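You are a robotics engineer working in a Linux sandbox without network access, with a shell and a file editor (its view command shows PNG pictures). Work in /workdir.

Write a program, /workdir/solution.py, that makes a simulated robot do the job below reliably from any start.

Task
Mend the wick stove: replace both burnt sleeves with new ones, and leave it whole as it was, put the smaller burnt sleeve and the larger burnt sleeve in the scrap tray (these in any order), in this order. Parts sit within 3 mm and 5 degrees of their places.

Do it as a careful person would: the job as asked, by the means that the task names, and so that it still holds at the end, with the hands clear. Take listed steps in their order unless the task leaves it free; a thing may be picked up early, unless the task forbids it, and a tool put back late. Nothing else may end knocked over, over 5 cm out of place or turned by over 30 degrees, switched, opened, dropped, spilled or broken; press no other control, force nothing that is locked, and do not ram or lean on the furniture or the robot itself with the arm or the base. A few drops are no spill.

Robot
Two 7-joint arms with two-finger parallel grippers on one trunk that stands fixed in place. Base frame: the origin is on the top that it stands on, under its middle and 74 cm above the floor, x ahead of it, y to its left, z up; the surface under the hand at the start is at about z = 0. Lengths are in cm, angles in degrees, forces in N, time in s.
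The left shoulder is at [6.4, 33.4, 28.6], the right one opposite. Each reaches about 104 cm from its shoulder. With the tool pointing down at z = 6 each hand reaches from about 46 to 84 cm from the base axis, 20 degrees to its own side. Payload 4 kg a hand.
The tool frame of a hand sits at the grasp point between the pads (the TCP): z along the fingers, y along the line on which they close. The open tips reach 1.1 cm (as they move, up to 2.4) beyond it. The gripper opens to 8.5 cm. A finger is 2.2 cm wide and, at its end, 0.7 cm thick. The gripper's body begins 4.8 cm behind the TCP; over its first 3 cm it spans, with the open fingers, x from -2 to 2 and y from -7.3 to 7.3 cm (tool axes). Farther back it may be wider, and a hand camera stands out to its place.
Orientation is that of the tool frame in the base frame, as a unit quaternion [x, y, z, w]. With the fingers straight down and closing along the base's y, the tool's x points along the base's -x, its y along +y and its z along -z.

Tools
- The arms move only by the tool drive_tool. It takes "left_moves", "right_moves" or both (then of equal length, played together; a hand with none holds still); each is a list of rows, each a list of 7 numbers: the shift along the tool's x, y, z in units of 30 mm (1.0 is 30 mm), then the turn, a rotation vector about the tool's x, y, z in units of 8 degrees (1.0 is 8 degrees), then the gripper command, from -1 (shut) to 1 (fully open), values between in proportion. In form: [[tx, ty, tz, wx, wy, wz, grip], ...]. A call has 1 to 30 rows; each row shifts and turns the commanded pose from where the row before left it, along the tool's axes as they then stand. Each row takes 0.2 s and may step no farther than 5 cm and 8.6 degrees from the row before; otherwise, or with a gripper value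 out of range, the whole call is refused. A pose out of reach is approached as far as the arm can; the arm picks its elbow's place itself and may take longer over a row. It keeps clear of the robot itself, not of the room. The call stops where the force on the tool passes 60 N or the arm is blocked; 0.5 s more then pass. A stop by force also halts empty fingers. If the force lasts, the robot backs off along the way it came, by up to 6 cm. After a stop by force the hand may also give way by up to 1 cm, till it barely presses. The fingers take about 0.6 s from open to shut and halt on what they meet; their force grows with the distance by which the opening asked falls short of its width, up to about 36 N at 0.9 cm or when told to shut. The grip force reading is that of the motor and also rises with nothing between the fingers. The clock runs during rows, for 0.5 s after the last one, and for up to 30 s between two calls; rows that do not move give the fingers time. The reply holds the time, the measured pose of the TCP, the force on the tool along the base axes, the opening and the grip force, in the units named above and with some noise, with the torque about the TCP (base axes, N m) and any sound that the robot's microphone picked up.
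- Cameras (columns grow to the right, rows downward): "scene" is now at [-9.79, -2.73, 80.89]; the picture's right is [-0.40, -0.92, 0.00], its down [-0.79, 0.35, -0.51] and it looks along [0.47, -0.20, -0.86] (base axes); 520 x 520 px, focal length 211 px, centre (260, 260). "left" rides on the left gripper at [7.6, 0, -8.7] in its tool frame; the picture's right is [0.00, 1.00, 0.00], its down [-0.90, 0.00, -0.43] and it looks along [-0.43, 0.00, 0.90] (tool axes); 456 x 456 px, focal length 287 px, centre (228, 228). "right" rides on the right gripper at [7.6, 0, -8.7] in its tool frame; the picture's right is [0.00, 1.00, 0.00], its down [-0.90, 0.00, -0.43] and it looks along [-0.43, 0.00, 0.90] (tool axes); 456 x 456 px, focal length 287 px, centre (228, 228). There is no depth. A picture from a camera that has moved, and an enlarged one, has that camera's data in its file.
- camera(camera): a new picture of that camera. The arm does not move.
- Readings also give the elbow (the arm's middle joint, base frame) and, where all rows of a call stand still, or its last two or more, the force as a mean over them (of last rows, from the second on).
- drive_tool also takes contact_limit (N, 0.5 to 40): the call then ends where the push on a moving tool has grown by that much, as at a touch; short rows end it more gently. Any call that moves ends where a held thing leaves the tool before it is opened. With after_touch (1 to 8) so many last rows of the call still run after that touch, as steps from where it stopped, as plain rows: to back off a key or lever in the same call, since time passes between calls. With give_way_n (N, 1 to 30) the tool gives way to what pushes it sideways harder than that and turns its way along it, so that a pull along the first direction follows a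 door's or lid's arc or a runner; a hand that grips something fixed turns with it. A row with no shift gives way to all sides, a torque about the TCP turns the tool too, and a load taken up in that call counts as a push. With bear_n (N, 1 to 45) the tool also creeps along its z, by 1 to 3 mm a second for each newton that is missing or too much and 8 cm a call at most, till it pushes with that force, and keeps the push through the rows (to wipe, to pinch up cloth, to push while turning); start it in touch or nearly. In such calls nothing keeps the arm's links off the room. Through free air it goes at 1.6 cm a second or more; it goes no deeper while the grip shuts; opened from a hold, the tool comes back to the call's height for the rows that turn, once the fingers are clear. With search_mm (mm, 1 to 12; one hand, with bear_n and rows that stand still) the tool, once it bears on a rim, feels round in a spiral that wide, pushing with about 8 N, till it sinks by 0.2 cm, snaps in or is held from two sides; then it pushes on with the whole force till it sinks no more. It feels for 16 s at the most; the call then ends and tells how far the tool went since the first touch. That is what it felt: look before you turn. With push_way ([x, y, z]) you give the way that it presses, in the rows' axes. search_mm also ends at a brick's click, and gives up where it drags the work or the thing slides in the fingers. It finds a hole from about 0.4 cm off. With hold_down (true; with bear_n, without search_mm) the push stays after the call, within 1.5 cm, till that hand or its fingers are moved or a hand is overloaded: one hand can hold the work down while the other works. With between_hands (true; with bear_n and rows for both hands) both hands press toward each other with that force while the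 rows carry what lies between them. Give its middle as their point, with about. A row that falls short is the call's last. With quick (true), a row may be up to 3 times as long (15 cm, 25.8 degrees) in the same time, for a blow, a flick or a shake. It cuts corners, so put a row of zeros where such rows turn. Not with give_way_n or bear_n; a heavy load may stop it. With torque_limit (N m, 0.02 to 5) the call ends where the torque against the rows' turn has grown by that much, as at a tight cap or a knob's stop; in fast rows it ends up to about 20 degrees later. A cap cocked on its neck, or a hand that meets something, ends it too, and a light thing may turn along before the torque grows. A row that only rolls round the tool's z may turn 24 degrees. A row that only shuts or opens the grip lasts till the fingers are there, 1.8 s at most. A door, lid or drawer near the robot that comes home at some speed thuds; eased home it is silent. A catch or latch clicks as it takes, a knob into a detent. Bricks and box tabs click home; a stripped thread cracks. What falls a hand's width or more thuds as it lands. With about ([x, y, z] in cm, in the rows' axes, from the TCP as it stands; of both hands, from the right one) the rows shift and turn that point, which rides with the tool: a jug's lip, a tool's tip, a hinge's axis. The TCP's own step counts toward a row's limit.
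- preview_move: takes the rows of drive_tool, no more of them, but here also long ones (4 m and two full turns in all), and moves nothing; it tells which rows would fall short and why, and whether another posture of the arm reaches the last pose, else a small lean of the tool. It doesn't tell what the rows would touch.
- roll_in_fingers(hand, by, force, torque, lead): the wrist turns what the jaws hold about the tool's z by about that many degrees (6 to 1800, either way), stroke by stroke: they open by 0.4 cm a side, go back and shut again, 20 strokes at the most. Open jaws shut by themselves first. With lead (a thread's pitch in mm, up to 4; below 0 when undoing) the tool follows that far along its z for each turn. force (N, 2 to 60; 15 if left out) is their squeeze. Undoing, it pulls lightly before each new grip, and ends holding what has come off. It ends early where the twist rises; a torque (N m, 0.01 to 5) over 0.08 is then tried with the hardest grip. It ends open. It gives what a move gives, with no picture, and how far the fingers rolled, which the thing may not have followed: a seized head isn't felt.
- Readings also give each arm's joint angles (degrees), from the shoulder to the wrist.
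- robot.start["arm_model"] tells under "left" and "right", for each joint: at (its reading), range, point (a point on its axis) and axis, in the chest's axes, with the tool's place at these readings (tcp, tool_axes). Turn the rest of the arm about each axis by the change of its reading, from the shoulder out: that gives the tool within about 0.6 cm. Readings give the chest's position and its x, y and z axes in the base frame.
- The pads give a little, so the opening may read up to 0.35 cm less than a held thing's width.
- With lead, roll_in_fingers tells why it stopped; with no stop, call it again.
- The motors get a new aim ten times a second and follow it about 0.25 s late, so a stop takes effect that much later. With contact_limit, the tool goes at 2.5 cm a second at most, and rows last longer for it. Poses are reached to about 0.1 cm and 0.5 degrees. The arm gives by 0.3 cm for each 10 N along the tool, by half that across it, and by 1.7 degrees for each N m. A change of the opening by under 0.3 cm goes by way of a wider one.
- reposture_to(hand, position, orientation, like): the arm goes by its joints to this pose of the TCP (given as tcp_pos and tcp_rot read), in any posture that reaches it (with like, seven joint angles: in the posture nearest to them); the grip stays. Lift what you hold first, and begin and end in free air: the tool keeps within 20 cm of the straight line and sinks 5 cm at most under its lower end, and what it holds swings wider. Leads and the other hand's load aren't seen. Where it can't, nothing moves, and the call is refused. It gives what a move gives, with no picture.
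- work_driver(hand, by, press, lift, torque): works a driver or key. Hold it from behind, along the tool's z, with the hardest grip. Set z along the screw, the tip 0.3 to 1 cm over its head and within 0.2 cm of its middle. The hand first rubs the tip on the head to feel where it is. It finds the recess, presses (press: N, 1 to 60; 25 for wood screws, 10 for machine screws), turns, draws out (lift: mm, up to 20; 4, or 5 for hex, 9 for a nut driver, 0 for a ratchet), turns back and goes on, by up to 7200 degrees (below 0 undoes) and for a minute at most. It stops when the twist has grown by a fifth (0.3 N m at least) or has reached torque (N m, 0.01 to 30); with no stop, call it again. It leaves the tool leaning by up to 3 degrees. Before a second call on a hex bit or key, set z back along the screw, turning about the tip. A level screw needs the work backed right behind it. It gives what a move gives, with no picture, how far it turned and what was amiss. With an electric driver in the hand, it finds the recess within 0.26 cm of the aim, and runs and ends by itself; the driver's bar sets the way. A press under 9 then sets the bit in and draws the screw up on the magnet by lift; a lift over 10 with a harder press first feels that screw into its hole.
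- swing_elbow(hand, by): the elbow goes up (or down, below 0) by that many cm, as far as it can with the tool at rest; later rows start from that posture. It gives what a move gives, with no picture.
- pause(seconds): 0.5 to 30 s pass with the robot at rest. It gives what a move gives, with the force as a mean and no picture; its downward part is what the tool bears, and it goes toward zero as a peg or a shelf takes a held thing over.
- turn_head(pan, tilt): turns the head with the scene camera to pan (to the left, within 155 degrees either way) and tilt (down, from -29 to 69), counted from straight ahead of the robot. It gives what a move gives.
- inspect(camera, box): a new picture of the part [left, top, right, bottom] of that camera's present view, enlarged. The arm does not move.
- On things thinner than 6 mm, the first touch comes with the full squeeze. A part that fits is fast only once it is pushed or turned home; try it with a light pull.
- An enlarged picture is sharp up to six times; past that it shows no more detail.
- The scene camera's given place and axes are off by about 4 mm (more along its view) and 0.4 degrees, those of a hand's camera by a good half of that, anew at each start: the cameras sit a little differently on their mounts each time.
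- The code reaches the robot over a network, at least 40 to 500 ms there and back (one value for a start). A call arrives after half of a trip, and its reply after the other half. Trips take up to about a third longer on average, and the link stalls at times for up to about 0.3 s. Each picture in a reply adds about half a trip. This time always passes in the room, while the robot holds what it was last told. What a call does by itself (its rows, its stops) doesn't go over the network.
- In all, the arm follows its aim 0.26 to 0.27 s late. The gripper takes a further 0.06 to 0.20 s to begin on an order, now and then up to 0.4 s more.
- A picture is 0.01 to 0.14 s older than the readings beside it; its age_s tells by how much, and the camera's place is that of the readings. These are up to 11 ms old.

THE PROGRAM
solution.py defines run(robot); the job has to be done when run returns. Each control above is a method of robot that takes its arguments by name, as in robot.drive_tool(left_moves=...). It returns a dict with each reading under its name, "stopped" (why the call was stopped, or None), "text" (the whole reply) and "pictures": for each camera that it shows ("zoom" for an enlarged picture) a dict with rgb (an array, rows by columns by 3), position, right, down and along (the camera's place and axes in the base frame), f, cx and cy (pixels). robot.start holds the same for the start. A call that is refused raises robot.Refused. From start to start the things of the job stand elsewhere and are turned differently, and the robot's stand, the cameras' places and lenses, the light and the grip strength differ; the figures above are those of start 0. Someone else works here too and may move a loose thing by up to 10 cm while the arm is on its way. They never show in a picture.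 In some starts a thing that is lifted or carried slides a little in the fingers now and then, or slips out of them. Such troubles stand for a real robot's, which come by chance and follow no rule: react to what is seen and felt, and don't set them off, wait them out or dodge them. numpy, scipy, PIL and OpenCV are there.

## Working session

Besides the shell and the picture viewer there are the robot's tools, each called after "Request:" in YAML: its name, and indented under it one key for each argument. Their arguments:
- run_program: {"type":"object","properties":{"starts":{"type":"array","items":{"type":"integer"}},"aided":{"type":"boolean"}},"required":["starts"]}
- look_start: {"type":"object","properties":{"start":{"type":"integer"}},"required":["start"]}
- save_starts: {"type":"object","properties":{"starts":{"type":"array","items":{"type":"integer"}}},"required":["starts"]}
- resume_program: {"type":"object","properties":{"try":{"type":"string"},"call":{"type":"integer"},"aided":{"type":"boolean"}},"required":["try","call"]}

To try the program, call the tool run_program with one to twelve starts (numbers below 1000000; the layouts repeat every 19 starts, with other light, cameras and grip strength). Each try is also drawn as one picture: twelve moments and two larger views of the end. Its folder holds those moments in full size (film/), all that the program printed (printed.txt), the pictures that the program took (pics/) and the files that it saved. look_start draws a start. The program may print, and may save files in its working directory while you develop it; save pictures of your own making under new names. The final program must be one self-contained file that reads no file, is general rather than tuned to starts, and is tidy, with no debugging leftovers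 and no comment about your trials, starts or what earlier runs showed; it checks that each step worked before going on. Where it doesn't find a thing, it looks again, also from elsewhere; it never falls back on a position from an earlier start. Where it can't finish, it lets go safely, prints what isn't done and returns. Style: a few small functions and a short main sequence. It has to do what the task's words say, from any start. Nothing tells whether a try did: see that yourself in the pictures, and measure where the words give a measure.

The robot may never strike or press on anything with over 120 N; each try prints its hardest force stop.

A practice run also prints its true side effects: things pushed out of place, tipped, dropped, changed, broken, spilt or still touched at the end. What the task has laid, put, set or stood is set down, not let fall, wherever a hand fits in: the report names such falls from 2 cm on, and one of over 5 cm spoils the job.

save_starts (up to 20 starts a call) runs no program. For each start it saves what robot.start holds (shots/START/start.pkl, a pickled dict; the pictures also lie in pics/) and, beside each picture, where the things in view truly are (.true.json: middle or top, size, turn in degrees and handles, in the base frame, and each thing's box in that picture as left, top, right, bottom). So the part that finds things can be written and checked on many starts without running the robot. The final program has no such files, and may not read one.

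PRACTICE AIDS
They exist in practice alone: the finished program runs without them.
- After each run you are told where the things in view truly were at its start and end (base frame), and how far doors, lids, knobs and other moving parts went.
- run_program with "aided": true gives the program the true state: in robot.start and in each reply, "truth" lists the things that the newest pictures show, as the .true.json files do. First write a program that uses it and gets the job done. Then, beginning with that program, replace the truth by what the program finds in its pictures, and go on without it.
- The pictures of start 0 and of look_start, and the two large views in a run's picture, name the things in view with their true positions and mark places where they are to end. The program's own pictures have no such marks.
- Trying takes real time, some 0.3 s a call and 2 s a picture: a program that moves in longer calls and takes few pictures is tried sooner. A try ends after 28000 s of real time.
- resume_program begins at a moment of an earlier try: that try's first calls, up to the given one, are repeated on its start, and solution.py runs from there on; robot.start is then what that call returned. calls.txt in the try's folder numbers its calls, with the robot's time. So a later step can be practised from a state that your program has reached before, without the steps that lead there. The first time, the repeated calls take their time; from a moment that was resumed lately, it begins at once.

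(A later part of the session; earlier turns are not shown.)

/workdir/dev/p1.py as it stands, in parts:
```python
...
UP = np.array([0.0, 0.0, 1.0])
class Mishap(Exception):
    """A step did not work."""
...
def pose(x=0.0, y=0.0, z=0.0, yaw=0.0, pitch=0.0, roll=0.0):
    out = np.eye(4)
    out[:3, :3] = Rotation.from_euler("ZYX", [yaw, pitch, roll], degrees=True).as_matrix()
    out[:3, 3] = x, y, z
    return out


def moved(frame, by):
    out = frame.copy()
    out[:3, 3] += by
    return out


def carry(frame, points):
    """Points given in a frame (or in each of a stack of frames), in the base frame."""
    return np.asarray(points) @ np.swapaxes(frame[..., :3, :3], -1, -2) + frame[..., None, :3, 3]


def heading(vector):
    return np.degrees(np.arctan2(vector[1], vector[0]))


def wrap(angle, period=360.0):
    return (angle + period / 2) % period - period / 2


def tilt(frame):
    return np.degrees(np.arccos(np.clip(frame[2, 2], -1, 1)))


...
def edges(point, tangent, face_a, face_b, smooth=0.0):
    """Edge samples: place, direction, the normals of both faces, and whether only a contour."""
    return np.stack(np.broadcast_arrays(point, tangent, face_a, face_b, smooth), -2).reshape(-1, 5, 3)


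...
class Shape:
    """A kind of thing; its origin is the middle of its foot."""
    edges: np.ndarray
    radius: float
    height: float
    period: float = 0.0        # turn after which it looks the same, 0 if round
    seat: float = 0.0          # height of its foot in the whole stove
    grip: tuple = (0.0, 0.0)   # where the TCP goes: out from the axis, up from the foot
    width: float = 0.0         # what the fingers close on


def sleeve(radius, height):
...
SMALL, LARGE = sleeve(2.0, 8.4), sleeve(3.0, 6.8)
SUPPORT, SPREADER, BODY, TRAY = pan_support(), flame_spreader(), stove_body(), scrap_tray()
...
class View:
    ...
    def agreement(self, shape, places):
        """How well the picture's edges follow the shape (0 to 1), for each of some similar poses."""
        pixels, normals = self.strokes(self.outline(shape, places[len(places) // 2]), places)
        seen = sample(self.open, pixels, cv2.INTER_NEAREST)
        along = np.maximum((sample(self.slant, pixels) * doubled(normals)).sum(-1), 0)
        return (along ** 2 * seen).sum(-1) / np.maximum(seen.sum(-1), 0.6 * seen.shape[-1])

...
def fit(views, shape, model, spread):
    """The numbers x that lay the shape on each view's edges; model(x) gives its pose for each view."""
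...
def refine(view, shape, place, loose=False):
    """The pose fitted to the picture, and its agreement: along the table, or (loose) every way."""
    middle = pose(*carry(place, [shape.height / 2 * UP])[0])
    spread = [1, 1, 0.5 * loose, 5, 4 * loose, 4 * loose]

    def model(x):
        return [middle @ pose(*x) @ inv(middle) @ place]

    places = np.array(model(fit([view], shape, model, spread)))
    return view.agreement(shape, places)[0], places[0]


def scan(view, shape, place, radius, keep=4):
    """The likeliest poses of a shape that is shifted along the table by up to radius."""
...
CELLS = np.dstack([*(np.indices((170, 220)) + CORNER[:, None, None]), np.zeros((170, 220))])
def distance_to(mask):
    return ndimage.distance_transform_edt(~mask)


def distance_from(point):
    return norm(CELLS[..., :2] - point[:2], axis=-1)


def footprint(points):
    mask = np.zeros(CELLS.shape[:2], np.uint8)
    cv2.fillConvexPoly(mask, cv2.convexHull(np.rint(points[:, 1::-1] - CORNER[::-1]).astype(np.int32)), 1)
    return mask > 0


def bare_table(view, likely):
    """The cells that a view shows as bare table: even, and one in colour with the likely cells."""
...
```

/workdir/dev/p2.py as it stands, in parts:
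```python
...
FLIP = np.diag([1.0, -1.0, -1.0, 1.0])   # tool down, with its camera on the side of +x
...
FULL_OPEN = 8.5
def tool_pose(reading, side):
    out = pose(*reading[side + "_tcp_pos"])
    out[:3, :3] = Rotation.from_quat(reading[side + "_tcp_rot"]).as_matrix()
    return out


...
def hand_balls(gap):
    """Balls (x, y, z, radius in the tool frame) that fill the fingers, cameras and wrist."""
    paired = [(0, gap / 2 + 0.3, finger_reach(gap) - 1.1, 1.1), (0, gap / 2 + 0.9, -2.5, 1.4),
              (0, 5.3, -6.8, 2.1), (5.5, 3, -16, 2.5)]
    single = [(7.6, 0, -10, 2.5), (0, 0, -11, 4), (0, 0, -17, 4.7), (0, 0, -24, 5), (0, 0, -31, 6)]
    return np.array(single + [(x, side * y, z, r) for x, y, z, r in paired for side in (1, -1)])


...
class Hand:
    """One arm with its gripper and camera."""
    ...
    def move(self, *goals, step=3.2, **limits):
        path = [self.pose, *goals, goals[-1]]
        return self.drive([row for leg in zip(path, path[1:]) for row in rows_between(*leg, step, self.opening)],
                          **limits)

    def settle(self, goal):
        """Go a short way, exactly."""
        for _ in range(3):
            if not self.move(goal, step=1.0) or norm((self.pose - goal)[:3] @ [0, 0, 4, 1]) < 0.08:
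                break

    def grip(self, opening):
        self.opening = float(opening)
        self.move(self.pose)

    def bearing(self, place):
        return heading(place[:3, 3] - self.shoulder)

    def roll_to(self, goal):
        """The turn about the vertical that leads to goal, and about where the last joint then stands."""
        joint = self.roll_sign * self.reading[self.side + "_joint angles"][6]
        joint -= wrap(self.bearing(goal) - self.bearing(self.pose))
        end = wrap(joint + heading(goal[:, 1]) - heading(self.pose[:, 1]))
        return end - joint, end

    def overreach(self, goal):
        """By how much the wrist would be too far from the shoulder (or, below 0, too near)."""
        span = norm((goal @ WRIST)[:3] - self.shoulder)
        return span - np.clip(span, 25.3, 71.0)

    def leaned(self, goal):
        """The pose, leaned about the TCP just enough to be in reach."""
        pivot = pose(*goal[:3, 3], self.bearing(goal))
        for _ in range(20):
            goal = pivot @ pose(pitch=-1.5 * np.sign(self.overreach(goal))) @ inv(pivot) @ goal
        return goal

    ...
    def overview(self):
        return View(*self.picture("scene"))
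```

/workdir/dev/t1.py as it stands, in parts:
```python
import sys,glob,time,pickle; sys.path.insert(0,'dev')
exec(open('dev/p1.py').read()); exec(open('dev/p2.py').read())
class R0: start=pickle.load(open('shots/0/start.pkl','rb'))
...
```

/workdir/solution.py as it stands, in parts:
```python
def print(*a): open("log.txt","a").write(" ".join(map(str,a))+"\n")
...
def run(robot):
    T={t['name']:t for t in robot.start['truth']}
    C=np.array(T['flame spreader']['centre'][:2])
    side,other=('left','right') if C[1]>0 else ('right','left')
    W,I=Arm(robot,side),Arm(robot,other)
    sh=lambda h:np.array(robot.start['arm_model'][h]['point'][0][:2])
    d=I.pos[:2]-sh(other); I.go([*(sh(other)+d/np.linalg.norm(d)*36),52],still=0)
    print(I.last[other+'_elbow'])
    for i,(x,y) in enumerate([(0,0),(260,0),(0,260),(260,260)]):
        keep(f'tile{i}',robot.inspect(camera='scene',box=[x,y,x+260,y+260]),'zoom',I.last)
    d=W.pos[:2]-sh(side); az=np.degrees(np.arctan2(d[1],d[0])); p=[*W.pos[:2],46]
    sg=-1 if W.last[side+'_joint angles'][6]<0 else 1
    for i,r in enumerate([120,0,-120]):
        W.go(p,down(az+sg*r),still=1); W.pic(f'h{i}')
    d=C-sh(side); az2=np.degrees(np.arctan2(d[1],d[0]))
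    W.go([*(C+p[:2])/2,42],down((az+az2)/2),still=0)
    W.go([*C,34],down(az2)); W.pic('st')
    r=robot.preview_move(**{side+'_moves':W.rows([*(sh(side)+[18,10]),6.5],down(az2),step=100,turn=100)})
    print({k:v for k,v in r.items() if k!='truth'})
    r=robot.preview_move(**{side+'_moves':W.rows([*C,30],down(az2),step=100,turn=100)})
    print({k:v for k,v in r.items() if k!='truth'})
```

View /tmp/a.png

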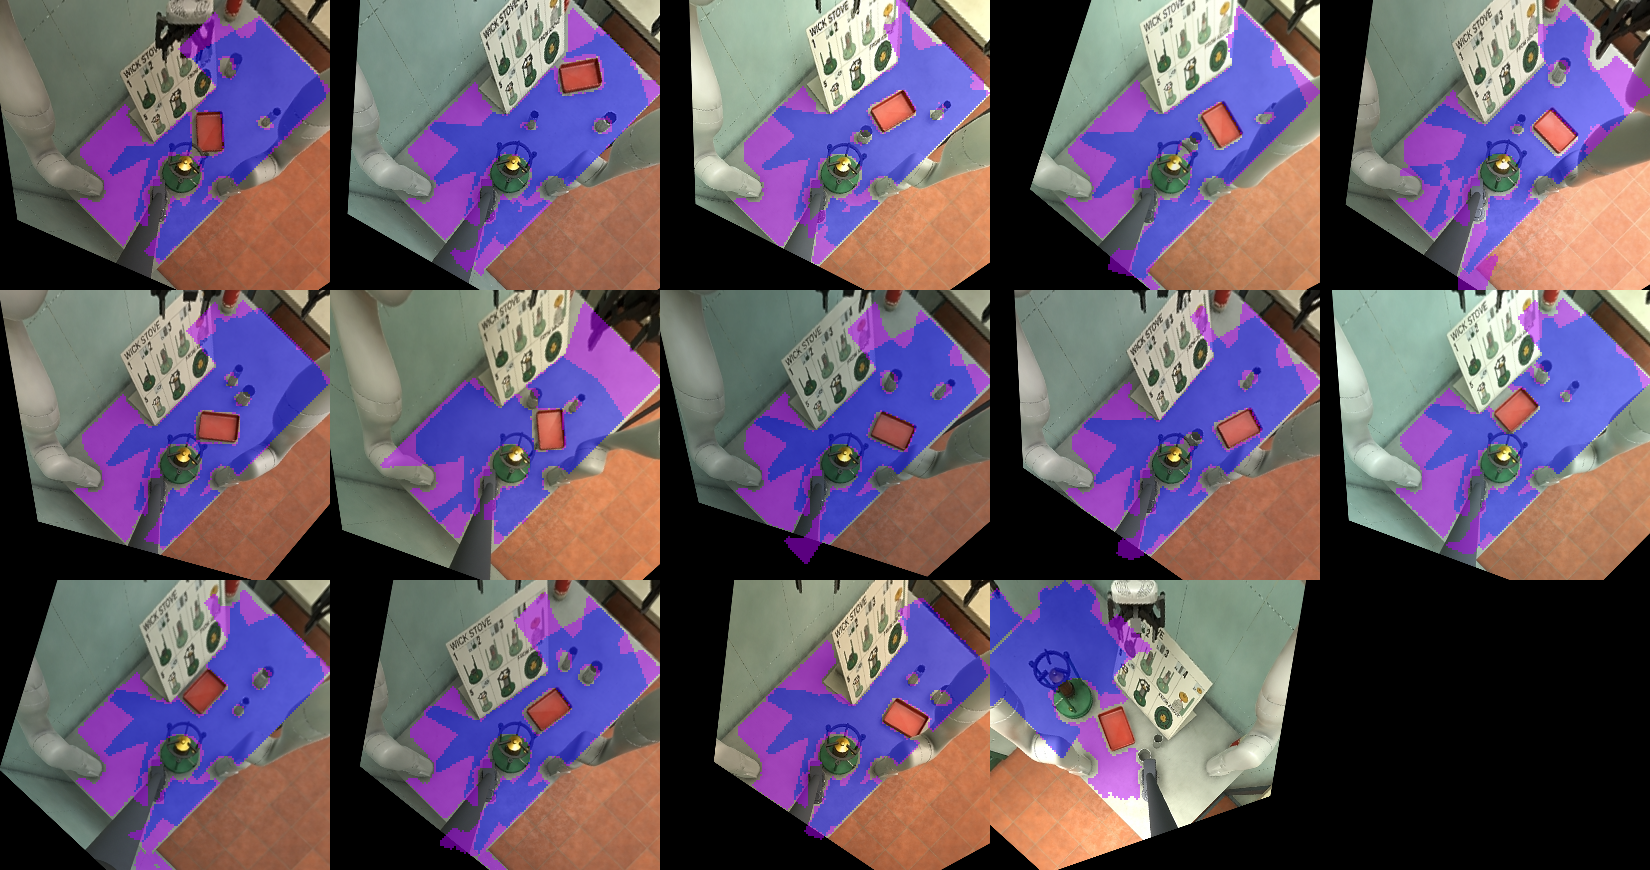

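```bash
cd /workdir; cat > dev/p3.py <<'E'


# ---------------------------------------------------------------- what stands where

TALL = 28.0   # height allowed for whatever is neither bare table nor a known thing
COLOURS = {"steel": ((-0.3, -0.2), (0.12, 0.35)), "rust": ((0.12, 0.0), (1.0, 0.8)),
           "brass": ((-0.1, 0.3), (0.7, 2.5)), "red": ((0.25, -0.2), (2.0, 0.6)), "any": ((-9, -9), (9, 9))}


@dataclass(eq=False)
class Thing:
    name: str
    shape: Shape
    colour: str
    place: np.ndarray = None   # where it was last seen or put

    @property
    def points(self):
        return carry(self.place, self.shape.edges[::3, 0])


def sightings(view, thing, around, radius):
    """Agreements and poses of what looks like the thing near a pose, the best first."""
    shape, (low, high) = thing.shape, COLOURS[thing.colour]
    turns = range(0, 180, 15) if shape is TRAY else [0]
    hits = sorted((hit for turn in turns for hit in scan(view, shape, around @ pose(yaw=turn), radius)),
                  key=lambda hit: -hit[0])
    found = []
    for _, place in hits[:5]:
        turned = [place @ pose(yaw=wrap(turn, shape.period)) for turn in np.arange(0, shape.period, 2.0)]
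        place = max(turned, key=lambda option: view.agreement(shape, option[None]), default=place)
        score, place = refine(view, shape, place)
        tint = view.tint(shape, place)
        if score > shape.least and (low < tint).all() and (tint < high).all():
            found.append((score, place))
    return sorted(found, key=lambda hit: -hit[0])


class Bench:
    """The table, the things on it, and the hand that works there."""

    def __init__(self):
        self.stove, self.tray = Thing("stove", BODY, "any"), Thing("scrap tray", TRAY, "red")
        self.support, self.spreader = Thing("pan support", SUPPORT, "any"), Thing("flame spreader", SPREADER, "brass")
        self.burnt_small, self.burnt_large, self.new_small, self.new_large = (
            Thing(f"{size} {state} sleeve", shape, colour) for state, colour in (("burnt", "rust"), ("new", "steel"))
            for size, shape in (("smaller", SMALL), ("larger", LARGE)))
        self.things = list(vars(self).values())
        self.table = np.zeros(CELLS.shape[:2], bool)
        self.hand, self.held, self.hold = None, None, None

    def standing(self, but=None):
        return [thing for thing in self.things if thing.place is not None and thing not in (but, self.held)]

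    def seat(self, thing):
        return moved(self.stove.place, thing.shape.seat * UP)

    def in_stove(self, thing):
        return norm(thing.place[:3, 3] - self.seat(thing)[:3, 3]) < 2

    def note(self, view):
        """Add the bare table that a view shows to the map."""
        likely = self.table | (distance_from(self.stove.place[:, 3]) < 18) | (distance_from(0 * UP) < 14)
        self.table |= bare_table(view, likely)
        return view

    def look(self):
        return self.note(self.hand.look())

    def taken(self):
        return np.any([footprint(thing.points) for thing in self.standing()], 0)

    def unknown(self):
        """Cells where something tall may stand: all but the bare table and the known things."""
        return ndimage.binary_opening(~self.table & (distance_to(self.taken()) > 2), np.ones((4, 4)))

    def obstacles(self, but=None):
        """The tops of upright columns that stand for everything in the way."""
        unknown = self.unknown() & (distance_to(self.table) < 12)
        return np.vstack([CELLS[unknown][::2] + TALL * UP] + [thing.points for thing in self.standing(but)])

    def balls(self, tool, gap):
        """The hand and what it holds as balls: middles and radii."""
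        balls = hand_balls(gap)
        if self.held:
            load = carry(self.hold, self.held.shape.edges[::23, 0])
            balls = np.vstack([balls, np.c_[load, np.zeros(len(load))]])
        return carry(tool, balls[:, :3]), balls[:, 3]

    def easiest(self, tools, gap, but=None):
        """Of some tool poses, the one that is in reach, has room, and is nearest to upright."""
        columns, balls = self.obstacles(but), hand_balls(gap)
        columns = columns[norm(columns[:, :2] - tools[0][:2, 3], axis=1) < 35]

        def effort(tool):
            apart = carry(tool, balls[:, :3])[:, None] - columns
            apart[..., 2] = np.maximum(apart[..., 2], 0)
            room = (norm(apart, axis=2).min(1, initial=99) - balls[:, 3]).clip(max=2.5)
            turn, joint = self.hand.roll_to(tool)
            return (5 * abs(self.hand.overreach(tool)) + 0.2 * max(abs(joint) - 120, 0) + 0.002 * abs(turn)
                    + 0.002 * abs(joint) + 0.15 * tilt(tool @ FLIP) - room.min() - 2 * room.mean())

        return min(tools, key=effort)

    def travel(self, goal):
        """Take the hand to a pose, over whatever stands on the way."""
        hand, start = self.hand, self.hand.pose
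        turn = hand.roll_to(goal)[0]
        rest = Rotation.from_matrix((inv(pose(yaw=turn) @ start) @ goal)[:3, :3])
        nearest = min(28, *(norm(end[:2, 3] - hand.shoulder[:2]) for end in (start, goal)))
        columns, path, needs = self.obstacles(), [], [start[2, 3]]
        for share in np.linspace(0, 1, int(max(norm((goal - start)[:2, 3]) / 3, abs(turn) / 7.5)) + 2):
            tool = pose(yaw=turn * share) @ start
            tool[:3, :3] = tool[:3, :3] @ (rest ** share).as_matrix()
            tool[:, 3] = start[:, 3] + share * (goal - start)[:, 3]
            out = tool[:2, 3] - hand.shoulder[:2]
            tool[:2, 3] += out * max(nearest / norm(out) - 1, 0)
            middles, radii = self.balls(tool, hand.gap)
            near = norm(middles[:, None, :2] - columns[:, :2], axis=2) < radii[:, None] + 2
            needs.append(tool[2, 3] + ((near * columns[:, 2]).max(1) + 3 + radii - middles[:, 2]).max())
            path.append(tool)
        needs.append(goal[2, 3])
        heights = np.minimum(np.maximum.accumulate(needs), np.maximum.accumulate(needs[::-1])[::-1])
        heights = ndimage.maximum_filter1d(heights, 3)[1:-1]
        path = [hand.leaned(moved(tool, (height - tool[2, 3]) * UP)) for tool, height in zip(path, heights)]
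        if not hand.move(*path, hand.leaned(goal)):
            raise Mishap("the arm was stopped on its way")


def survey(robot, bench):
    """Find the stove, the tray and the new sleeves, choose a hand and check its camera."""
    hands = [Hand(robot, side) for side in ("left", "right")]
    view = find_stove(robot, bench, hands[0])
    loose = [bench.tray, bench.new_large, bench.new_small]
    for thing in loose:
        recognise(bench, thing, [view])
    hands.sort(key=lambda hand: max(norm(thing.place[:3, 3] - hand.shoulder) for thing in bench.standing()))
    bench.hand, idle = hands
    out = (idle.pose[:3, 3] - idle.shoulder) * [1, 1, 0]
    idle.move(moved(idle.pose, idle.shoulder + 34 * out / norm(out) + 24 * UP - idle.pose[:3, 3]))
    bench.hand.reading = idle.reading
    views = [view] + calibrate(bench)
    views += look_round(bench, np.mean([thing.place[:3, 3] for thing in loose if thing.place is not None]
                                       or [tool_pose(robot.start, bench.hand.side)[:3, 3]], 0))
    for thing in loose:
        if not recognise(bench, thing, views):
            search(bench, thing)
    bench.table |= distance_to(bench.taken()) <= 2


def find_stove(robot, bench, hand):
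    """Place the stove and its parts from the head's picture, and return that view."""
    pan = robot.start["head pan, tilt"][0]
    for swing in (0, 30, -30):
        if swing:
            robot.turn_head(pan=pan + swing, tilt=55)
        view = hand.overview()
        for _, ring in sightings(view, bench.support, pose(30, 0, SUPPORT.seat), 70):
            body = moved(ring, -SUPPORT.seat * UP)
            if view.tint(SPREADER, moved(body, SPREADER.seat * UP))[1] > COLOURS["brass"][0][1]:
                put_together(bench, body)
                return bench.note(view)
    raise Mishap("the stove is not to be seen")


def put_together(bench, body):
    bench.stove.place = body
    for thing in (bench.support, bench.spreader, bench.burnt_small, bench.burnt_large):
        thing.place = bench.seat(thing)


def calibrate(bench):
    """See the pan support from several sides; that gives the camera's true mounting and the stove's pose."""
    hand, ring, views, rings = bench.hand, bench.support.place, [], []
    side = np.sign(hand.roll_to(hand.pose)[1]) or 1
    for turn, aside, height in ((110, 3, 20), (110, 0, 9), (0, -3, 10), (-110, 2, 9)):
        tool = pose(*ring[:3, 3], hand.bearing(ring) + side * turn) @ pose(-1, aside, height) @ FLIP
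        bench.travel(tool)
        view = bench.look()
        for _, ring in sightings(view, bench.support, ring, 4 if views else 12)[:1]:
            views.append(view)
            rings.append(ring)
    if len(views) < 3:
        raise Mishap("the hand's camera does not find the stove")
    ring = moved(ring, np.mean(rings, 0)[:3, 3] - ring[:3, 3])

    def model(x):
        return [view.frame @ inv(pose(*x[:6])) @ inv(view.frame) @ ring @ pose(*x[6:]) for view in views]

    for _ in range(2):
        x = fit(views, SUPPORT, model, [0.3, 0.3, 0.3, 0.3, 0.3, 0.3, 1, 1, 0, 3])
        hand.mount, ring = hand.mount @ pose(*x[:6]), ring @ pose(*x[6:])
        for view in views:
            view.frame = view.frame @ pose(*x[:6])
    put_together(bench, moved(ring, -SUPPORT.seat * UP))
    return views


def look_round(bench, middle):
    """Views of the table from high above a point, to three sides, and from the head."""
    hand, views = bench.hand, []
    side = np.sign(hand.roll_to(hand.pose)[1]) or 1
    out = np.clip(norm((middle - hand.shoulder)[:2]), 26, 48)
    for turn in (115, 0, -115):
        bench.travel(pose(*hand.shoulder[:2], 44, heading(middle - hand.shoulder)) @ pose(out, yaw=side * turn) @ FLIP)
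        views.append(bench.look())
    return views + [bench.note(hand.overview())]


def recognise(bench, thing, views):
    """Place a thing where the views agree best that it stands on the table."""
    others = np.any([footprint(other.points) for other in bench.standing(but=thing)], 0)

    def on_table(place):
        apart = distance_from(place[:, 3])
        around = abs(apart - thing.shape.radius - 3) < 2
        return around.any() and bench.table[around].mean() > 0.3 and not others[apart < 1].any()

    def votes(place):
        return sum(max([score for score, other in hits if norm((other - place)[:, 3]) < 1.5], default=0) ** 2
                   for hits in seen)

    seen = [[hit for hit in sightings(view, thing, pose(30, 0), 80) if on_table(hit[1])] for view in views]
    best = max((hit for hits in seen for hit in hits), key=lambda hit: votes(hit[1]) + 0.1 * hit[0], default=None)
    if best:
        thing.place = best[1]
    return best is not None


def search(bench, thing):
    """Look for a thing from above each of the known things in turn."""
    for near in sorted(bench.standing(), key=lambda other: other is not thing)[:3]:
        if recognise(bench, thing, look_round(bench, near.place[:3, 3])):
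            return
    raise Mishap(f"the {thing.name} is not to be found")


# ---------------------------------------------------------------- picking and placing

def grip_pose(shape, lean=0.0):
    """The tool's pose in the frame of the thing that it grips."""
    return pose(shape.grip[0], 0, shape.grip[1], pitch=lean) @ FLIP


def alike(bench, thing, place):
    """The poses that are as good as place; in the stove, those with the hand between the posts."""
    if norm(place[:3, 3] - bench.seat(thing)[:3, 3]) < 2 and not thing.shape.period:
        place = place @ pose(yaw=heading(bench.stove.place[:, 0]) - heading(place[:, 0]))
        return [place @ pose(yaw=turn) for turn in (0, 120, 240)]
    return [place @ pose(yaw=turn) for turn in np.arange(0, 360, thing.shape.period or 15)]


def grasp_for(bench, thing):
    leans = (0, 6, -6, 12, -12, 20, -20) if thing.shape in (SMALL, LARGE) else (0,)
    tools = [place @ grip_pose(thing.shape, lean) for place in alike(bench, thing, thing.place) for lean in leans]
    return bench.easiest(tools, opening_for(thing), but=thing)


def opening_for(thing):
    return min(thing.shape.width + 2.0, FULL_OPEN)


def spot(bench, thing, radius):
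    """Take a picture and place the thing anew if it shows within radius; how far it was off, or None."""
    found = sightings(bench.look(), thing, thing.place, 1.5 if bench.in_stove(thing) and thing is not bench.stove else radius)
    if not found:
        return None
    before, thing.place = thing.place, found[0][1]
    return norm((thing.place - before)[:, 3])


def pick(bench, thing):
    """Look at the thing from close by, grip it and lift it clear."""
    hand = bench.hand
    for _ in range(5):
        bench.travel(moved(grasp_for(bench, thing), 9 * UP))
        off = spot(bench, thing, 13)
        if off is None:
            search(bench, thing)
        elif off < 1.5:
            break
    else:
        raise Mishap(f"the {thing.name} is not where it seemed to be")
    grasp = grasp_for(bench, thing)
    hand.opening = opening_for(thing)
    bench.travel(moved(grasp, 7.5 * UP))
    hand.settle(moved(grasp, (thing.shape.height - thing.shape.grip[1] + 3.2) * UP))
    if not hand.move(grasp, step=0.5, contact_limit=4):
        raise Mishap(f"the fingers met something on their way to the {thing.name}")
    hand.settle(grasp)
    hand.grip(0)
    bench.held, bench.hold = thing, inv(hand.pose) @ thing.place
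    check_hold(bench)
    if not hand.move(moved(hand.pose, 1.5 * UP), step=0.4, contact_limit=10):
        raise Mishap(f"the {thing.name} does not come free")


def check_hold(bench):
    """Feel that the thing is still in the fingers, and see how it sits there."""
    hand, thing = bench.hand, bench.held
    if abs(hand.gap - thing.shape.width) > 0.45:
        raise Mishap(f"the {thing.name} is not in the fingers")
    view = hand.look()
    slides = np.array([hand.pose @ pose(x, 0, z, pitch=pitch) @ bench.hold for x, z, pitch in product(
        np.linspace(-0.8, 0.8, 11), np.linspace(-0.6, 2.2, 15), np.linspace(-12, 12, 13))])
    likely = slides[np.argsort(-view.agreement(thing.shape, slides))[:3]]
    score, place = max((refine(view, thing.shape, option, loose=True) for option in [hand.pose @ bench.hold, *likely]),
                       key=lambda hit: hit[0])
    if score < thing.shape.least:
        raise Mishap(f"the {thing.name} sits badly in the fingers")
    bench.hold = inv(hand.pose) @ place


def hover(bench, places, height=2.0):
    """Bring the held thing exactly above the handiest of some poses; the tool pose that would put it there."""
    hand = bench.hand
    tool = bench.easiest([place @ inv(bench.hold) for place in places], opening_for(bench.held))
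    place = tool @ bench.hold
    bench.travel(moved(tool, 4 * UP))
    for _ in range(3):
        check_hold(bench)
        before, tool = tool, place @ inv(bench.hold)
        hand.settle(moved(tool, height * UP))
        if norm((tool - before)[:, 3]) < 0.3:
            break
    return tool


def lower(bench, tool):
    """Lower the held thing till it rests at the height where it should."""
    hand = bench.hand
    hand.settle(moved(tool, 1.5 * UP))
    for force in (3.5, 7):
        hand.move(moved(tool, -0.5 * UP), step=0.2, contact_limit=force)
        if hand.pose[2, 3] - tool[2, 3] < 0.25:
            return True
    return False


def release(bench):
    hand, thing = bench.hand, bench.held
    thing.place, bench.held = hand.pose @ bench.hold, None
    hand.grip(opening_for(thing))
    hand.move(hand.leaned(moved(hand.pose, 9 * UP)), step=1.5)


def put(bench, places):
    """Set the held thing down at one of some poses, let go, and see that it stands there."""
    hand, thing = bench.hand, bench.held
    for _ in range(3):
        tool = hover(bench, places)
        if lower(bench, tool):
            break
        hand.move(moved(hand.pose, 2 * UP), step=0.5)
    else:
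        raise Mishap(f"the {thing.name} does not go down")
    release(bench)
    thing.place = tool @ bench.hold
    off = spot(bench, thing, 13)
    if off is None or off > 0.3:
        raise Mishap(f"the {thing.name} does not stand where it was put")


def free_place(bench, shape):
    """The handiest place on the bare table with room for a shape and for the hand."""
    hand = bench.hand
    room = distance_to(~bench.table | bench.taken()) - shape.radius
    headroom = distance_to(bench.unknown() | footprint(bench.stove.points))
    known = [thing.place[:3, 3] for thing in bench.standing()] + list(hand.shoulders.values())
    astray = distance_to(footprint(np.array(known)))
    idle = min((tool_pose(hand.reading, side)[:3, 3] for side in hand.shoulders if side != hand.side), key=norm)
    worth = (room.clip(max=5.5) + 3 * room.clip(max=2.5) + 0.5 * headroom.clip(max=13) - 0.02 * astray
             - (astray - 22).clip(0) - (abs(distance_from(hand.shoulder) - 47) - 16).clip(0)
             + 0.5 * distance_from(idle).clip(max=24) - 0.03 * distance_from(bench.stove.place[:, 3]))
    best = np.unravel_index(worth.argmax(), worth.shape)
    if room[best] < 1.5:
        raise Mishap("there is no room on the table")
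    return pose(*CELLS[best])


def turned(place):
    return [place @ pose(yaw=turn) for turn in range(0, 360, 15)]


def peer_at(bench, places):
    """Hold the camera straight above where the held thing is to go, so that it looks past it."""
    tool = bench.easiest([place @ inv(bench.hold) for place in places], opening_for(bench.held))
    back = places[0][:2, 3] - carry(tool, [[7.6, 0, -8.7]])[0, :2]
    bench.travel(moved(tool, [*back, 14]))


def set_aside(bench, thing):
    """Set the held thing down on a part of the table that a fresh look shows to be bare."""
    for _ in range(4):
        place = free_place(bench, thing.shape)
        peer_at(bench, turned(place))
        bench.look()
        return put(bench, turned(place))


def fit_in(bench, thing):
    """Set the held thing on its seat in the stove."""
    peer_at(bench, alike(bench, thing, bench.seat(thing)))
    if spot(bench, bench.stove, 3) is None:
        raise Mishap("the stove is not where it was")
    put(bench, alike(bench, thing, bench.seat(thing)))


def scrap(bench, thing):
    """Stand the held sleeve in its half of the scrap tray."""
    def places():
        return turned(bench.tray.place @ pose(4.5 if thing.shape is SMALL else -4, 0, 0.4))

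    peer_at(bench, turned(bench.tray.place))
    if spot(bench, bench.tray, 13) is None:
        search(bench, bench.tray)
    put(bench, places())


def run(robot):
    bench = Bench()
    steps = [(thing, set_aside) for thing in (bench.support, bench.spreader, bench.burnt_large, bench.burnt_small)]
    steps += [(thing, fit_in) for thing in (bench.new_small, bench.new_large, bench.spreader, bench.support)]
    steps += [(thing, scrap) for thing in (bench.burnt_small, bench.burnt_large)]
    try:
        survey(robot, bench)
        for thing, action in steps:
            pick(bench, thing)
            action(bench, thing)
    except (Mishap, robot.Refused) as why:
        print("Not done:", why)
E
python3 - <<'E'
s=open('dev/p1.py').read()
s=s.replace("    width: float = 0.0         # what the fingers close on\n","    width: float = 0.0         # what the fingers close on\n    least: float = 0.3         # agreement with a picture from which on it counts as seen\n")
open('dev/p1.py','w').write(s)
s=open('dev/p3.py').read()
s=s.replace("    bench.held, bench.hold = thing, inv(hand.pose) @ thing.place\n","    facing = heading((inv(thing.place) @ grasp)[:, 0])\n    bench.held, bench.hold = thing, inv(hand.pose) @ thing.place @ pose(yaw=facing)\n")
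open('dev/p3.py','w').write(s)
s=open('dev/p1.py').read()
s=s.replace("spread = [1, 1, 0.5 * loose, 5, 4 * loose, 4 * loose]","spread = [1, 1, 0.5 * loose, 5 * bool(shape.period), 4 * loose, 4 * loose]")
open('dev/p1.py','w').write(s)
E
cat > dev/hooks.py <<'E'


# ======== development hooks
import pickle as _pk, time as _tm, traceback as _tb
_LOG=open('log.txt','w'); _REC=[]; _S={'n':0,'truth':None,'depth':0}
def _log(*a): _LOG.write(' '*_S['depth']+' '.join(map(str,a))+'\n'); _LOG.flush()
def _P(p):
    if isinstance(p,np.ndarray) and p.shape==(4,4): return '<%.2f %.2f %.2f|%.1f %.1f %.1f>'%(*p[:3,3],*Rotation.from_matrix(p[:3,:3]).as_euler('ZYX',degrees=True))
    if isinstance(p,Thing): return p.name
    if isinstance(p,float): return '%.2f'%p
    if isinstance(p,(list,tuple)): return '['+' '.join(_P(q) for q in p[:2])+']'
    if isinstance(p,(Bench,View,Hand,Shape)) or hasattr(p,'drive_tool'): return ''
    return getattr(p,'__name__',None) or str(p)[:60]
class _Rob:
    def __init__(s,r): s._r=r; s.start=r.start; s.Refused=r.Refused; _REC.append(('start',{},s._strip(r.start)))
    def _strip(s,o):
        o=dict(o); o['pictures']={c:{**p,'rgb':cv2.imencode('.png',p['rgb'])[1]} for c,p in o.get('pictures',{}).items()}; return o
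    def __getattr__(s,n):
        def f(**k):
            o=getattr(s._r,n)(**k); _REC.append((n,k,s._strip(o))); _S['n']+=1
            if o.get('pictures') and o.get('truth'): _S['truth']=o['truth']
            h='left' if 'left_moves' in k or k.get('hand')=='left' else 'right'
            if 'clock' in o:
                ex=[x[:170] for x in o['text'].split('\n') if not x.startswith(('left_','right_','clock','chest','head','stops so')) and 'joints allow' not in x]
                _log('#%d'%_S['n'],n[:5],'t',o['clock'],_P(tool_pose(o,h)@FLIP),'F',o[h+'_force'],'gap',o[h+'_finger_gap'],'J7',o[h+'_joint angles'][6],k.get('contact_limit',''),*['TOUCH' if 'as much as was asked' in x else '!! '+x for x in ex])
            else: _log('#%d'%_S['n'],n,k.get('camera',o['text'][:200]))
            return o
        return f
def _trace(holder,name,after=None):
    g=globals(); f=g.get(name) if holder is None else getattr(holder,name,None)
    if f is None: return
    def w(*a,**k):
        quiet=name in('sightings','free_place')
        if not quiet: _log('>',name,*map(_P,a))
        _S['depth']+=1
        try: o=f(*a,**k)
        except Mishap as e:
            if not hasattr(e,'seen'): e.seen=1; _log('MISHAP',e); print('mishap #%d'%_S['n'],e)
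            raise
        finally: _S['depth']-=1
        if o is not None or after: _log('<',name,_P(o),after(o,*a) if after else '')
        return o
    w.__name__=name; w.__doc__=f.__doc__
    if holder is None: g[name]=w
    else: setattr(holder,name,w)
def _err(th,pl):
    T=[t for t in _S['truth'] or [] if 'centre' in t and t['name'] in th.name and ('sleeve' not in th.name or abs(min(t['size'])-th.shape.width)<.3)]
    if not T: return ''
    return 'err %s tilt %s'%(np.round(carry(pl,[th.shape.height/2*UP])[0]-T[0]['centre'],2),T[0]['tilt'])
for _n in 'survey calibrate search pick hover lower release put set_aside fit_in scrap spot recover stand_up transfer let_go'.split(): _trace(None,_n)
_trace(None,'free_place'); _trace(Bench,'travel')
_trace(None,'recognise',lambda o,b,t,*a:_P(t.place))
_trace(None,'sightings',lambda o,v,t,*a:t.name+(' tint %s %s'%(v.tint(t.shape,o[0][1]).round(2),_err(t,o[0][1])) if o else ''))
_trace(None,'check_hold',lambda o,b,*a:b.held.name+' '+_P(FLIP@b.hold)+' '+_err(b.held,b.hand.pose@b.hold))
_trace(None,'put_together',lambda o,b,*a:'mount '+_P(b.hand.mount) if b.hand else '')
_run=run
def run(robot):
    t=_tm.process_time()
    try: _run(_Rob(robot))
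    except Exception: _log(_tb.format_exc()); print(_tb.format_exc()[-600:])
    finally: _log('cpu',_tm.process_time()-t); _pk.dump(_REC,open('rec.pkl','wb'))
E
cat > dev/build.sh <<'E'
cd /workdir; cat dev/p1.py dev/p2.py dev/p3.py > solution.py; [ "$1" = final ] || cat dev/hooks.py >> solution.py; python3 -m py_compile solution.py; rm -rf __pycache__
E
sh dev/build.sh
```

```text
(no output)
```

Request:
run_program:
  starts: [0]
  aided: true

```text
start 0: the program ran to its end; ended at 204 s after 85 calls; force stops 0; side effects: none; picture: runs/007_start0/film.png
truly, at the start (base frame, cm): new sleeve middle [63.6, -35.0, 3.4], turned 158.0 degrees; new sleeve middle [38.3, -52.7, 4.2], turned 116.0 degrees; flame spreader middle [12.0, -10.6, 17.6], turned -45.0 degrees; pan support middle [12.7, -9.9, 20.6], turned -45.0 degrees; burnt sleeve middle [12.0, -10.6, 11.9], turned -45.0 degrees; stove scrap top [32.9, -24.7, 0.4], turned -177.0 degrees; leaflet middle [49.2, -6.3, 13.3], turned -48.0 degrees; scrap tray middle [32.9, -24.7, 1.3], turned -177.0 degrees; wick stove body middle [11.9, -10.7, 10.4], turned -45.0 degrees
truly, at the end (base frame, cm): new sleeve middle [63.6, -35.0, 3.4], turned 158.0 degrees; new sleeve middle [38.3, -52.7, 4.2], turned 116.0 degrees; pan support middle [56.0, -51.6, 1.0], turned -59.0 degrees; burnt sleeve middle [-5.0, 20.1, 3.4], turned -44.0 degrees; stove scrap top [32.9, -24.7, 0.4], turned -177.0 degrees; wick stove body middle [11.9, -10.7, 10.4], turned -45.0 degrees
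mishap #85 the larger burnt sleeve does not stand where it was put
Not done: the larger burnt sleeve does not stand where it was put
```

```bash
cd /workdir; grep -v -e 'camera' -e '> travel' -e '> spot' runs/007_start0/log.txt | cut -c1-170 | grep -v -e '^ *#.*gap 8.5' | sed -n '1,62p;100,140p'
```

```text
> survey  
 < sightings [[0.44 <12.02 -10.87 19.60|-15.9 0.0 0.0>]] pan support tint [0.04 0.21] err [-0.68 -0.97  0.  ] tilt 0
 > put_together  <12.02 -10.87 0.00|-15.9 0.0 0.0>
 < put_together None 
 > recognise  scrap tray []
  < sightings [[0.85 <82.04 -64.97 0.00|46.6 0.0 0.0>] [0.83 <82.00 -64.99 -0.00|45.7 0.0 0.0>]] scrap tray tint [0.48 0.47] err [ 49.14 -40.27  -0.  ] tilt 0
 < recognise False None
 > recognise  larger new sleeve []
  < sightings [[0.84 <63.26 -35.48 0.00|0.0 0.0 0.0>]] larger new sleeve tint [0.03 0.17] err [-0.34 -0.48  0.  ] tilt 0
 < recognise False None
 > recognise  smaller new sleeve []
  < sightings [[0.44 <61.77 -35.72 0.00|0.0 0.0 0.0>] [0.43 <97.53 -47.51 0.00|0.0 0.0 0.0>]] smaller new sleeve tint [0.03 0.17] err [23.47 16.98  0.  ] tilt 0
 < recognise False None
 > calibrate 
  < sightings [[0.63 <11.84 -10.89 19.60|-14.9 0.0 0.0>]] pan support tint [0.01 0.17] err [-0.86 -0.99  0.  ] tilt 0
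  < sightings [[0.62 <11.81 -10.82 19.60|-15.0 0.0 0.0>]] pan support tint [0.   0.13] err [-0.89 -0.92  0.  ] tilt 0
  < sightings [[0.65 <12.23 -10.71 19.60|-14.9 0.0 0.0>]] pan support tint [0.01 0.12] err [-0.47 -0.81  0.  ] tilt 0
  < sightings [[0.63 <11.99 -10.32 19.60|-14.8 0.0 0.0>]] pan support tint [0.   0.13] err [-0.71 -0.42  0.  ] tilt 0
  > put_together  <11.99 -10.60 0.00|-15.4 0.0 0.0>
  < put_together None mount <-0.20 -0.14 0.10|0.4 -0.3 -0.2>
 < calibrate [ ] 
 > recognise  scrap tray [ ]
  < sightings [[0.85 <82.04 -64.97 0.00|46.6 0.0 0.0>] [0.83 <82.00 -64.99 -0.00|45.7 0.0 0.0>]] scrap tray tint [0.48 0.47] 
  < sightings [[0.57 <-11.30 -29.49 0.00|134.8 0.0 0.0>] [0.56 <-10.91 -29.89 0.00|134.7 0.0 0.0>]] scrap tray tint [0.5  0.33] 
  < sightings [[0.75 <-12.80 -27.58 0.00|134.7 0.0 0.0>] [0.61 <-17.04 -27.56 -0.00|44.7 0.0 0.0>]] scrap tray tint [0.49 0.34] 
  < sightings [[0.95 <32.50 -24.80 0.00|2.9 0.0 0.0>] [0.79 <32.38 -22.68 0.00|2.9 0.0 0.0>]] scrap tray tint [0.71 0.16] 
  < sightings [[0.73 <32.72 -24.75 0.00|1.5 0.0 0.0>] [0.69 <32.37 -24.75 0.00|1.3 0.0 0.0>]] scrap tray tint [0.85 0.2 ] 
  < sightings [[0.58 <5.86 -51.05 0.00|44.5 0.0 0.0>] [0.56 <5.89 -46.81 -0.00|134.6 0.0 0.0>]] scrap tray tint [0.49 0.33] 
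  < sightings [[0.93 <33.25 -25.22 -0.00|2.9 0.0 0.0>] [0.93 <33.26 -25.22 0.00|2.9 0.0 0.0>]] scrap tray tint [0.87 0.22] 
  < sightings [[0.92 <33.18 -25.33 0.00|3.0 0.0 0.0>] [0.91 <33.18 -25.33 0.00|3.0 0.0 0.0>]] scrap tray tint [0.89 0.22] 
  < sightings [[0.82 <32.28 -24.75 0.00|3.1 0.0 0.0>] [0.71 <81.79 -64.81 0.00|44.5 0.0 0.0>]] scrap tray tint [0.83 0.21] 
 < recognise True <32.50 -24.80 0.00|2.9 0.0 0.0>
 > recognise  larger new sleeve [ ]
  < sightings [[0.84 <63.26 -35.48 0.00|0.0 0.0 0.0>]] larger new sleeve tint [0.03 0.17] err [-0.34 -0.48  0.  ] tilt 0
  < sightings [[0.46 <1.29 -11.54 0.00|0.0 0.0 0.0>] [0.38 <14.37 -14.22 0.00|0.0 0.0 0.0>]] larger new sleeve tint [0.01 0.11] err [-62.31  23.46   0.  ] tilt 0
  < sightings [[0.41 <-12.59 1.84 0.00|0.0 0.0 0.0>] [0.39 <-0.27 -8.85 0.00|0.0 0.0 0.0>]] larger new sleeve tint [-0.04 -0.02] err [-76.19  36.84   0.  ] tilt 0
  < sightings [[0.37 <15.79 -21.26 0.00|0.0 0.0 0.0>] [0.36 <1.83 -13.30 0.00|0.0 0.0 0.0>]] larger new sleeve tint [0.01 0.1 ] err [-47.81  13.74   0.  ] tilt 0
  < sightings [[0.38 <55.09 -20.94 0.00|0.0 0.0 0.0>] [0.36 <55.88 -0.07 0.00|0.0 0.0 0.0>]] larger new sleeve tint [-0.19  0.31] err [-8.51 14.06  0.  ] tilt 0
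  < sightings [[0.65 <63.65 -35.02 0.00|0.0 0.0 0.0>] [0.65 <63.65 -35.02 0.00|0.0 0.0 0.0>]] larger new sleeve tint [0.   0.13] err [ 0.05 -0.02  0.  ] tilt 0
  < sightings [[0.65 <63.82 -35.23 0.00|0.0 0.0 0.0>] [0.43 <-12.55 3.31 0.00|0.0 0.0 0.0>]] larger new sleeve tint [0.   0.12] err [ 0.22 -0.23  0.  ] tilt 0
  < sightings [[0.82 <63.64 -35.10 0.00|0.0 0.0 0.0>] [0.52 <66.37 -7.08 0.00|0.0 0.0 0.0>]] larger new sleeve tint [0.   0.13] err [ 0.04 -0.1   0.  ] tilt 0
  < sightings [[0.84 <63.26 -35.47 0.00|0.0 0.0 0.0>] [0.41 <37.76 -54.34 0.00|0.0 0.0 0.0>]] larger new sleeve tint [0.03 0.17] err [-0.34 -0.47  0.  ] tilt 0
 < recognise True <63.26 -35.47 0.00|0.0 0.0 0.0>
 > recognise  smaller new sleeve [ ]
  < sightings [[0.44 <61.77 -35.72 0.00|0.0 0.0 0.0>] [0.43 <97.53 -47.51 0.00|0.0 0.0 0.0>]] smaller new sleeve tint [0.03 0.17] err [23.47 16.98  0.  ] tilt 0
  < sightings [[0.46 <-11.25 43.86 0.00|0.0 0.0 0.0>]] smaller new sleeve tint [0.   0.15] err [-49.55  96.56   0.  ] tilt 0
  < sightings [[0.44 <-11.38 2.52 0.00|0.0 0.0 0.0>] [0.42 <-4.24 26.44 0.00|0.0 0.0 0.0>]] smaller new sleeve tint [-0.05 -0.03] err [-49.68  55.22   0.  ] tilt 0
  < sightings [[0.36 <-10.64 -34.84 0.00|0.0 0.0 0.0>]] smaller new sleeve tint [0.12 0.17] err [-48.94  17.86   0.  ] tilt 0
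  < sightings [[0.52 <35.08 1.31 0.00|0.0 0.0 0.0>] [0.41 <48.56 -30.78 0.00|0.0 0.0 0.0>]] smaller new sleeve tint [0.03 0.18] err [-3.22 54.01  0.  ] tilt 0
  < sightings [[0.68 <38.26 -52.46 0.00|0.0 0.0 0.0>] [0.67 <38.26 -52.44 0.00|0.0 0.0 0.0>]] smaller new sleeve tint [0.   0.13] err [-0.04  0.24  0.  ] tilt 0
  < sightings [[0.66 <38.36 -52.56 0.00|0.0 0.0 0.0>] [0.41 <39.86 -51.82 0.00|0.0 0.0 0.0>]] smaller new sleeve tint [0.   0.12] err [0.06 0.14 0.  ] tilt 0
  < sightings [[0.74 <38.28 -52.52 0.00|0.0 0.0 0.0>] [0.74 <38.27 -52.51 0.00|0.0 0.0 0.0>]] smaller new sleeve tint [0.02 0.08] err [-0.02  0.18  0.  ] tilt 0
  < sightings [[0.65 <37.91 -53.20 0.00|0.0 0.0 0.0>] [0.44 <61.73 -35.73 0.00|0.0 0.0 0.0>]] smaller new sleeve tint [0.04 0.17] err [-0.39 -0.5   0.  ] tilt 0
 < recognise True <38.28 -52.52 0.00|0.0 0.0 0.0>
> pick  pan support
  < sightings [[0.63 <11.97 -10.58 19.60|-15.3 0.0 0.0>]] pan support tint [0.   0.13] err [-0.73 -0.68  0.  ] tilt 0
 < spot 0.04 
  #20 drive t 90.6 <14.93 -11.51 29.81|-15.3 -0.2 0.1> F [0.7, 0.9, 0.2] gap 2.85 J7 -34.9 
 #21 drive t 92.6 <14.89 -11.40 24.89|-15.2 -0.1 0.0> F [0.7, 0.8, -1.4] gap 2.85 J7 -33.9 
 #22 drive t 93.7 <14.93 -11.30 24.79|-15.2 0.4 0.1> F [0.1, 0.2, 0.0] gap 2.85 J7 -33.7 
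 #23 drive t 94.7 <14.98 -11.45 24.79|-15.7 -0.1 0.0> F [0.1, -0.2, -0.5] gap 2.85 J7 -34.0 
 #24 drive t 96.5 <15.01 -11.38 22.31|-15.2 -0.1 -0.1> F [-0.3, -1.6, 0.0] gap 2.85 J7 -32.6 4
 < check_hold None flame spreader <-0.04 -0.02 -4.01|-0.2 1.8 -0.6> err [-0.02  0.06 -0.04] tilt 0
 #50 drive t 142.8 <12.01 -10.58 21.69|-15.4 -0.0 -0.2> F [-0.5, -0.1, 0.3] gap 1.35 J7 -98.7 10
> set_aside  flame spreader
 < free_place <37.00 -40.00 0.00|0.0 0.0 0.0> 
  #51 drive t 147.7 <30.07 -38.02 17.78|-14.7 -1.8 0.5> F [-0.7, 0.2, -1.1] gap 1.35 J7 -53.0 
 > put  [<37.00 -40.00 0.00|0.0 0.0 0.0> <37.00 -40.00 0.00|15.0 0.0 0.0>]
  > hover  [<37.00 -40.00 0.00|0.0 0.0 0.0> <37.00 -40.00 0.00|15.0 0.0 0.0>]
    #53 drive t 151.1 <36.87 -39.93 8.17|30.6 -1.7 0.9> F [0.9, 0.1, -0.7] gap 1.35 J7 -22.1 
   > check_hold 
   < check_hold None flame spreader <-0.00 0.02 -3.97|-0.2 0.1 -0.3> err [-0.1   0.06  0.05] tilt 2
   #55 drive t 153.1 <37.13 -40.08 5.94|30.0 -0.4 0.0> F [0.6, 0.0, -0.6] gap 1.35 J7 -26.3 
   #56 drive t 154.1 <37.04 -40.03 5.92|30.0 -0.1 0.4> F [-1.0, -0.2, 0.4] gap 1.35 J7 -25.8 
  < hover <37.01 -40.03 3.97|30.2 -0.1 -179.7> 
  > lower  <37.01 -40.03 3.97|30.2 -0.1 -179.7>
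   #57 drive t 155.1 <36.93 -39.97 5.43|30.5 -0.1 0.4> F [0.5, -0.7, 0.1] gap 1.35 J7 -26.2 
   #58 drive t 156.2 <36.97 -40.14 5.54|30.0 -0.1 0.4> F [-0.4, 0.3, -1.0] gap 1.35 J7 -26.2 
   #59 drive t 157.2 <37.02 -40.01 5.42|30.5 0.3 0.1> F [0.1, -0.2, -1.0] gap 1.35 J7 -26.5 
   #60 drive t 159.7 <36.98 -39.94 4.04|30.0 -0.4 0.0> F [0.4, 0.1, 1.1] gap 1.35 J7 -29.6 3.5 TOUCH
  < lower True 
  > release 
   #61 drive t 161.2 <36.98 -39.94 4.04|30.0 -0.4 0.0> F [0.5, -0.8, 0.1] gap 3.45 J7 -29.6 
   #62 drive t 163.2 <37.04 -39.98 12.89|30.0 -0.4 0.0> F [1.2, -0.5, 0.7] gap 3.45 J7 -17.3 
   < sightings [[0.90 <36.98 -39.93 0.00|30.0 0.0 0.0>]] flame spreader tint [0.14 0.76] err [-0.02 -0.03 -0.05] tilt 0
  < spot 0.07 
> pick  larger burnt sleeve
  #64 drive t 168.8 <12.01 -10.70 22.59|104.7 -0.1 -0.1> F [0.7, 0.4, -0.2] gap 3.45 J7 -5.0 
  < sightings [[0.72 <11.97 -10.63 8.50|-15.4 0.0 0.0>] [0.35 <12.95 -12.13 8.50|-15.4 0.0 0.0>]] larger burnt sleeve tint [0.4  0.33] err [-0.03 -0.03  0.  ] tilt 0
 < spot 0.03 
  #66 drive t 171.1 <11.94 -10.61 20.74|104.5 -0.1 -0.1> F [-0.3, 0.8, -0.2] gap 8.03 J7 1.1 
 #67 drive t 172.5 <11.95 -10.65 18.57|104.5 0.0 -0.2> F [-0.8, 0.3, -0.3] gap 8.03 J7 9.1 
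 #68 drive t 178.2 <12.00 -10.66 13.24|104.5 -0.1 -0.1> F [-0.2, -0.1, 0.0] gap 8.03 J7 35.7 4
 #69 drive t 179.2 <11.85 -10.59 13.24|105.0 -0.1 0.4> F [-0.1, 0.3, -0.7] gap 8.03 J7 36.7 
 #70 drive t 180.3 <12.04 -10.66 13.33|104.5 0.3 0.0> F [-0.2, 0.9, -0.1] gap 8.03 J7 35.3 
 #71 drive t 181.3 <11.93 -10.63 13.32|104.5 -0.1 -0.3> F [-0.1, -0.1, 0.1] gap 8.03 J7 34.7 
 #72 drive t 183.2 <11.94 -10.62 13.32|104.5 -0.2 -0.3> F [-0.6, -0.2, 0.4] gap 5.91 J7 34.7 
 > check_hold 
 < check_hold None larger burnt sleeve <-0.03 0.03 -4.78|0.1 0.2 0.0> err [-0.08 -0.03  0.04] tilt 0
 #74 drive t 185.3 <11.96 -10.62 14.77|104.5 -0.2 -0.3> F [0.5, 0.2, 0.2] gap 5.91 J7 32.7 10
> set_aside  larger burnt sleeve
 < free_place <-5.00 20.00 0.00|0.0 0.0 0.0> 
  #75 drive t 190.7 <-3.08 12.63 18.69|105.0 -0.3 0.2> F [-0.1, 1.2, -0.5] gap 5.91 J7 7.1 
```

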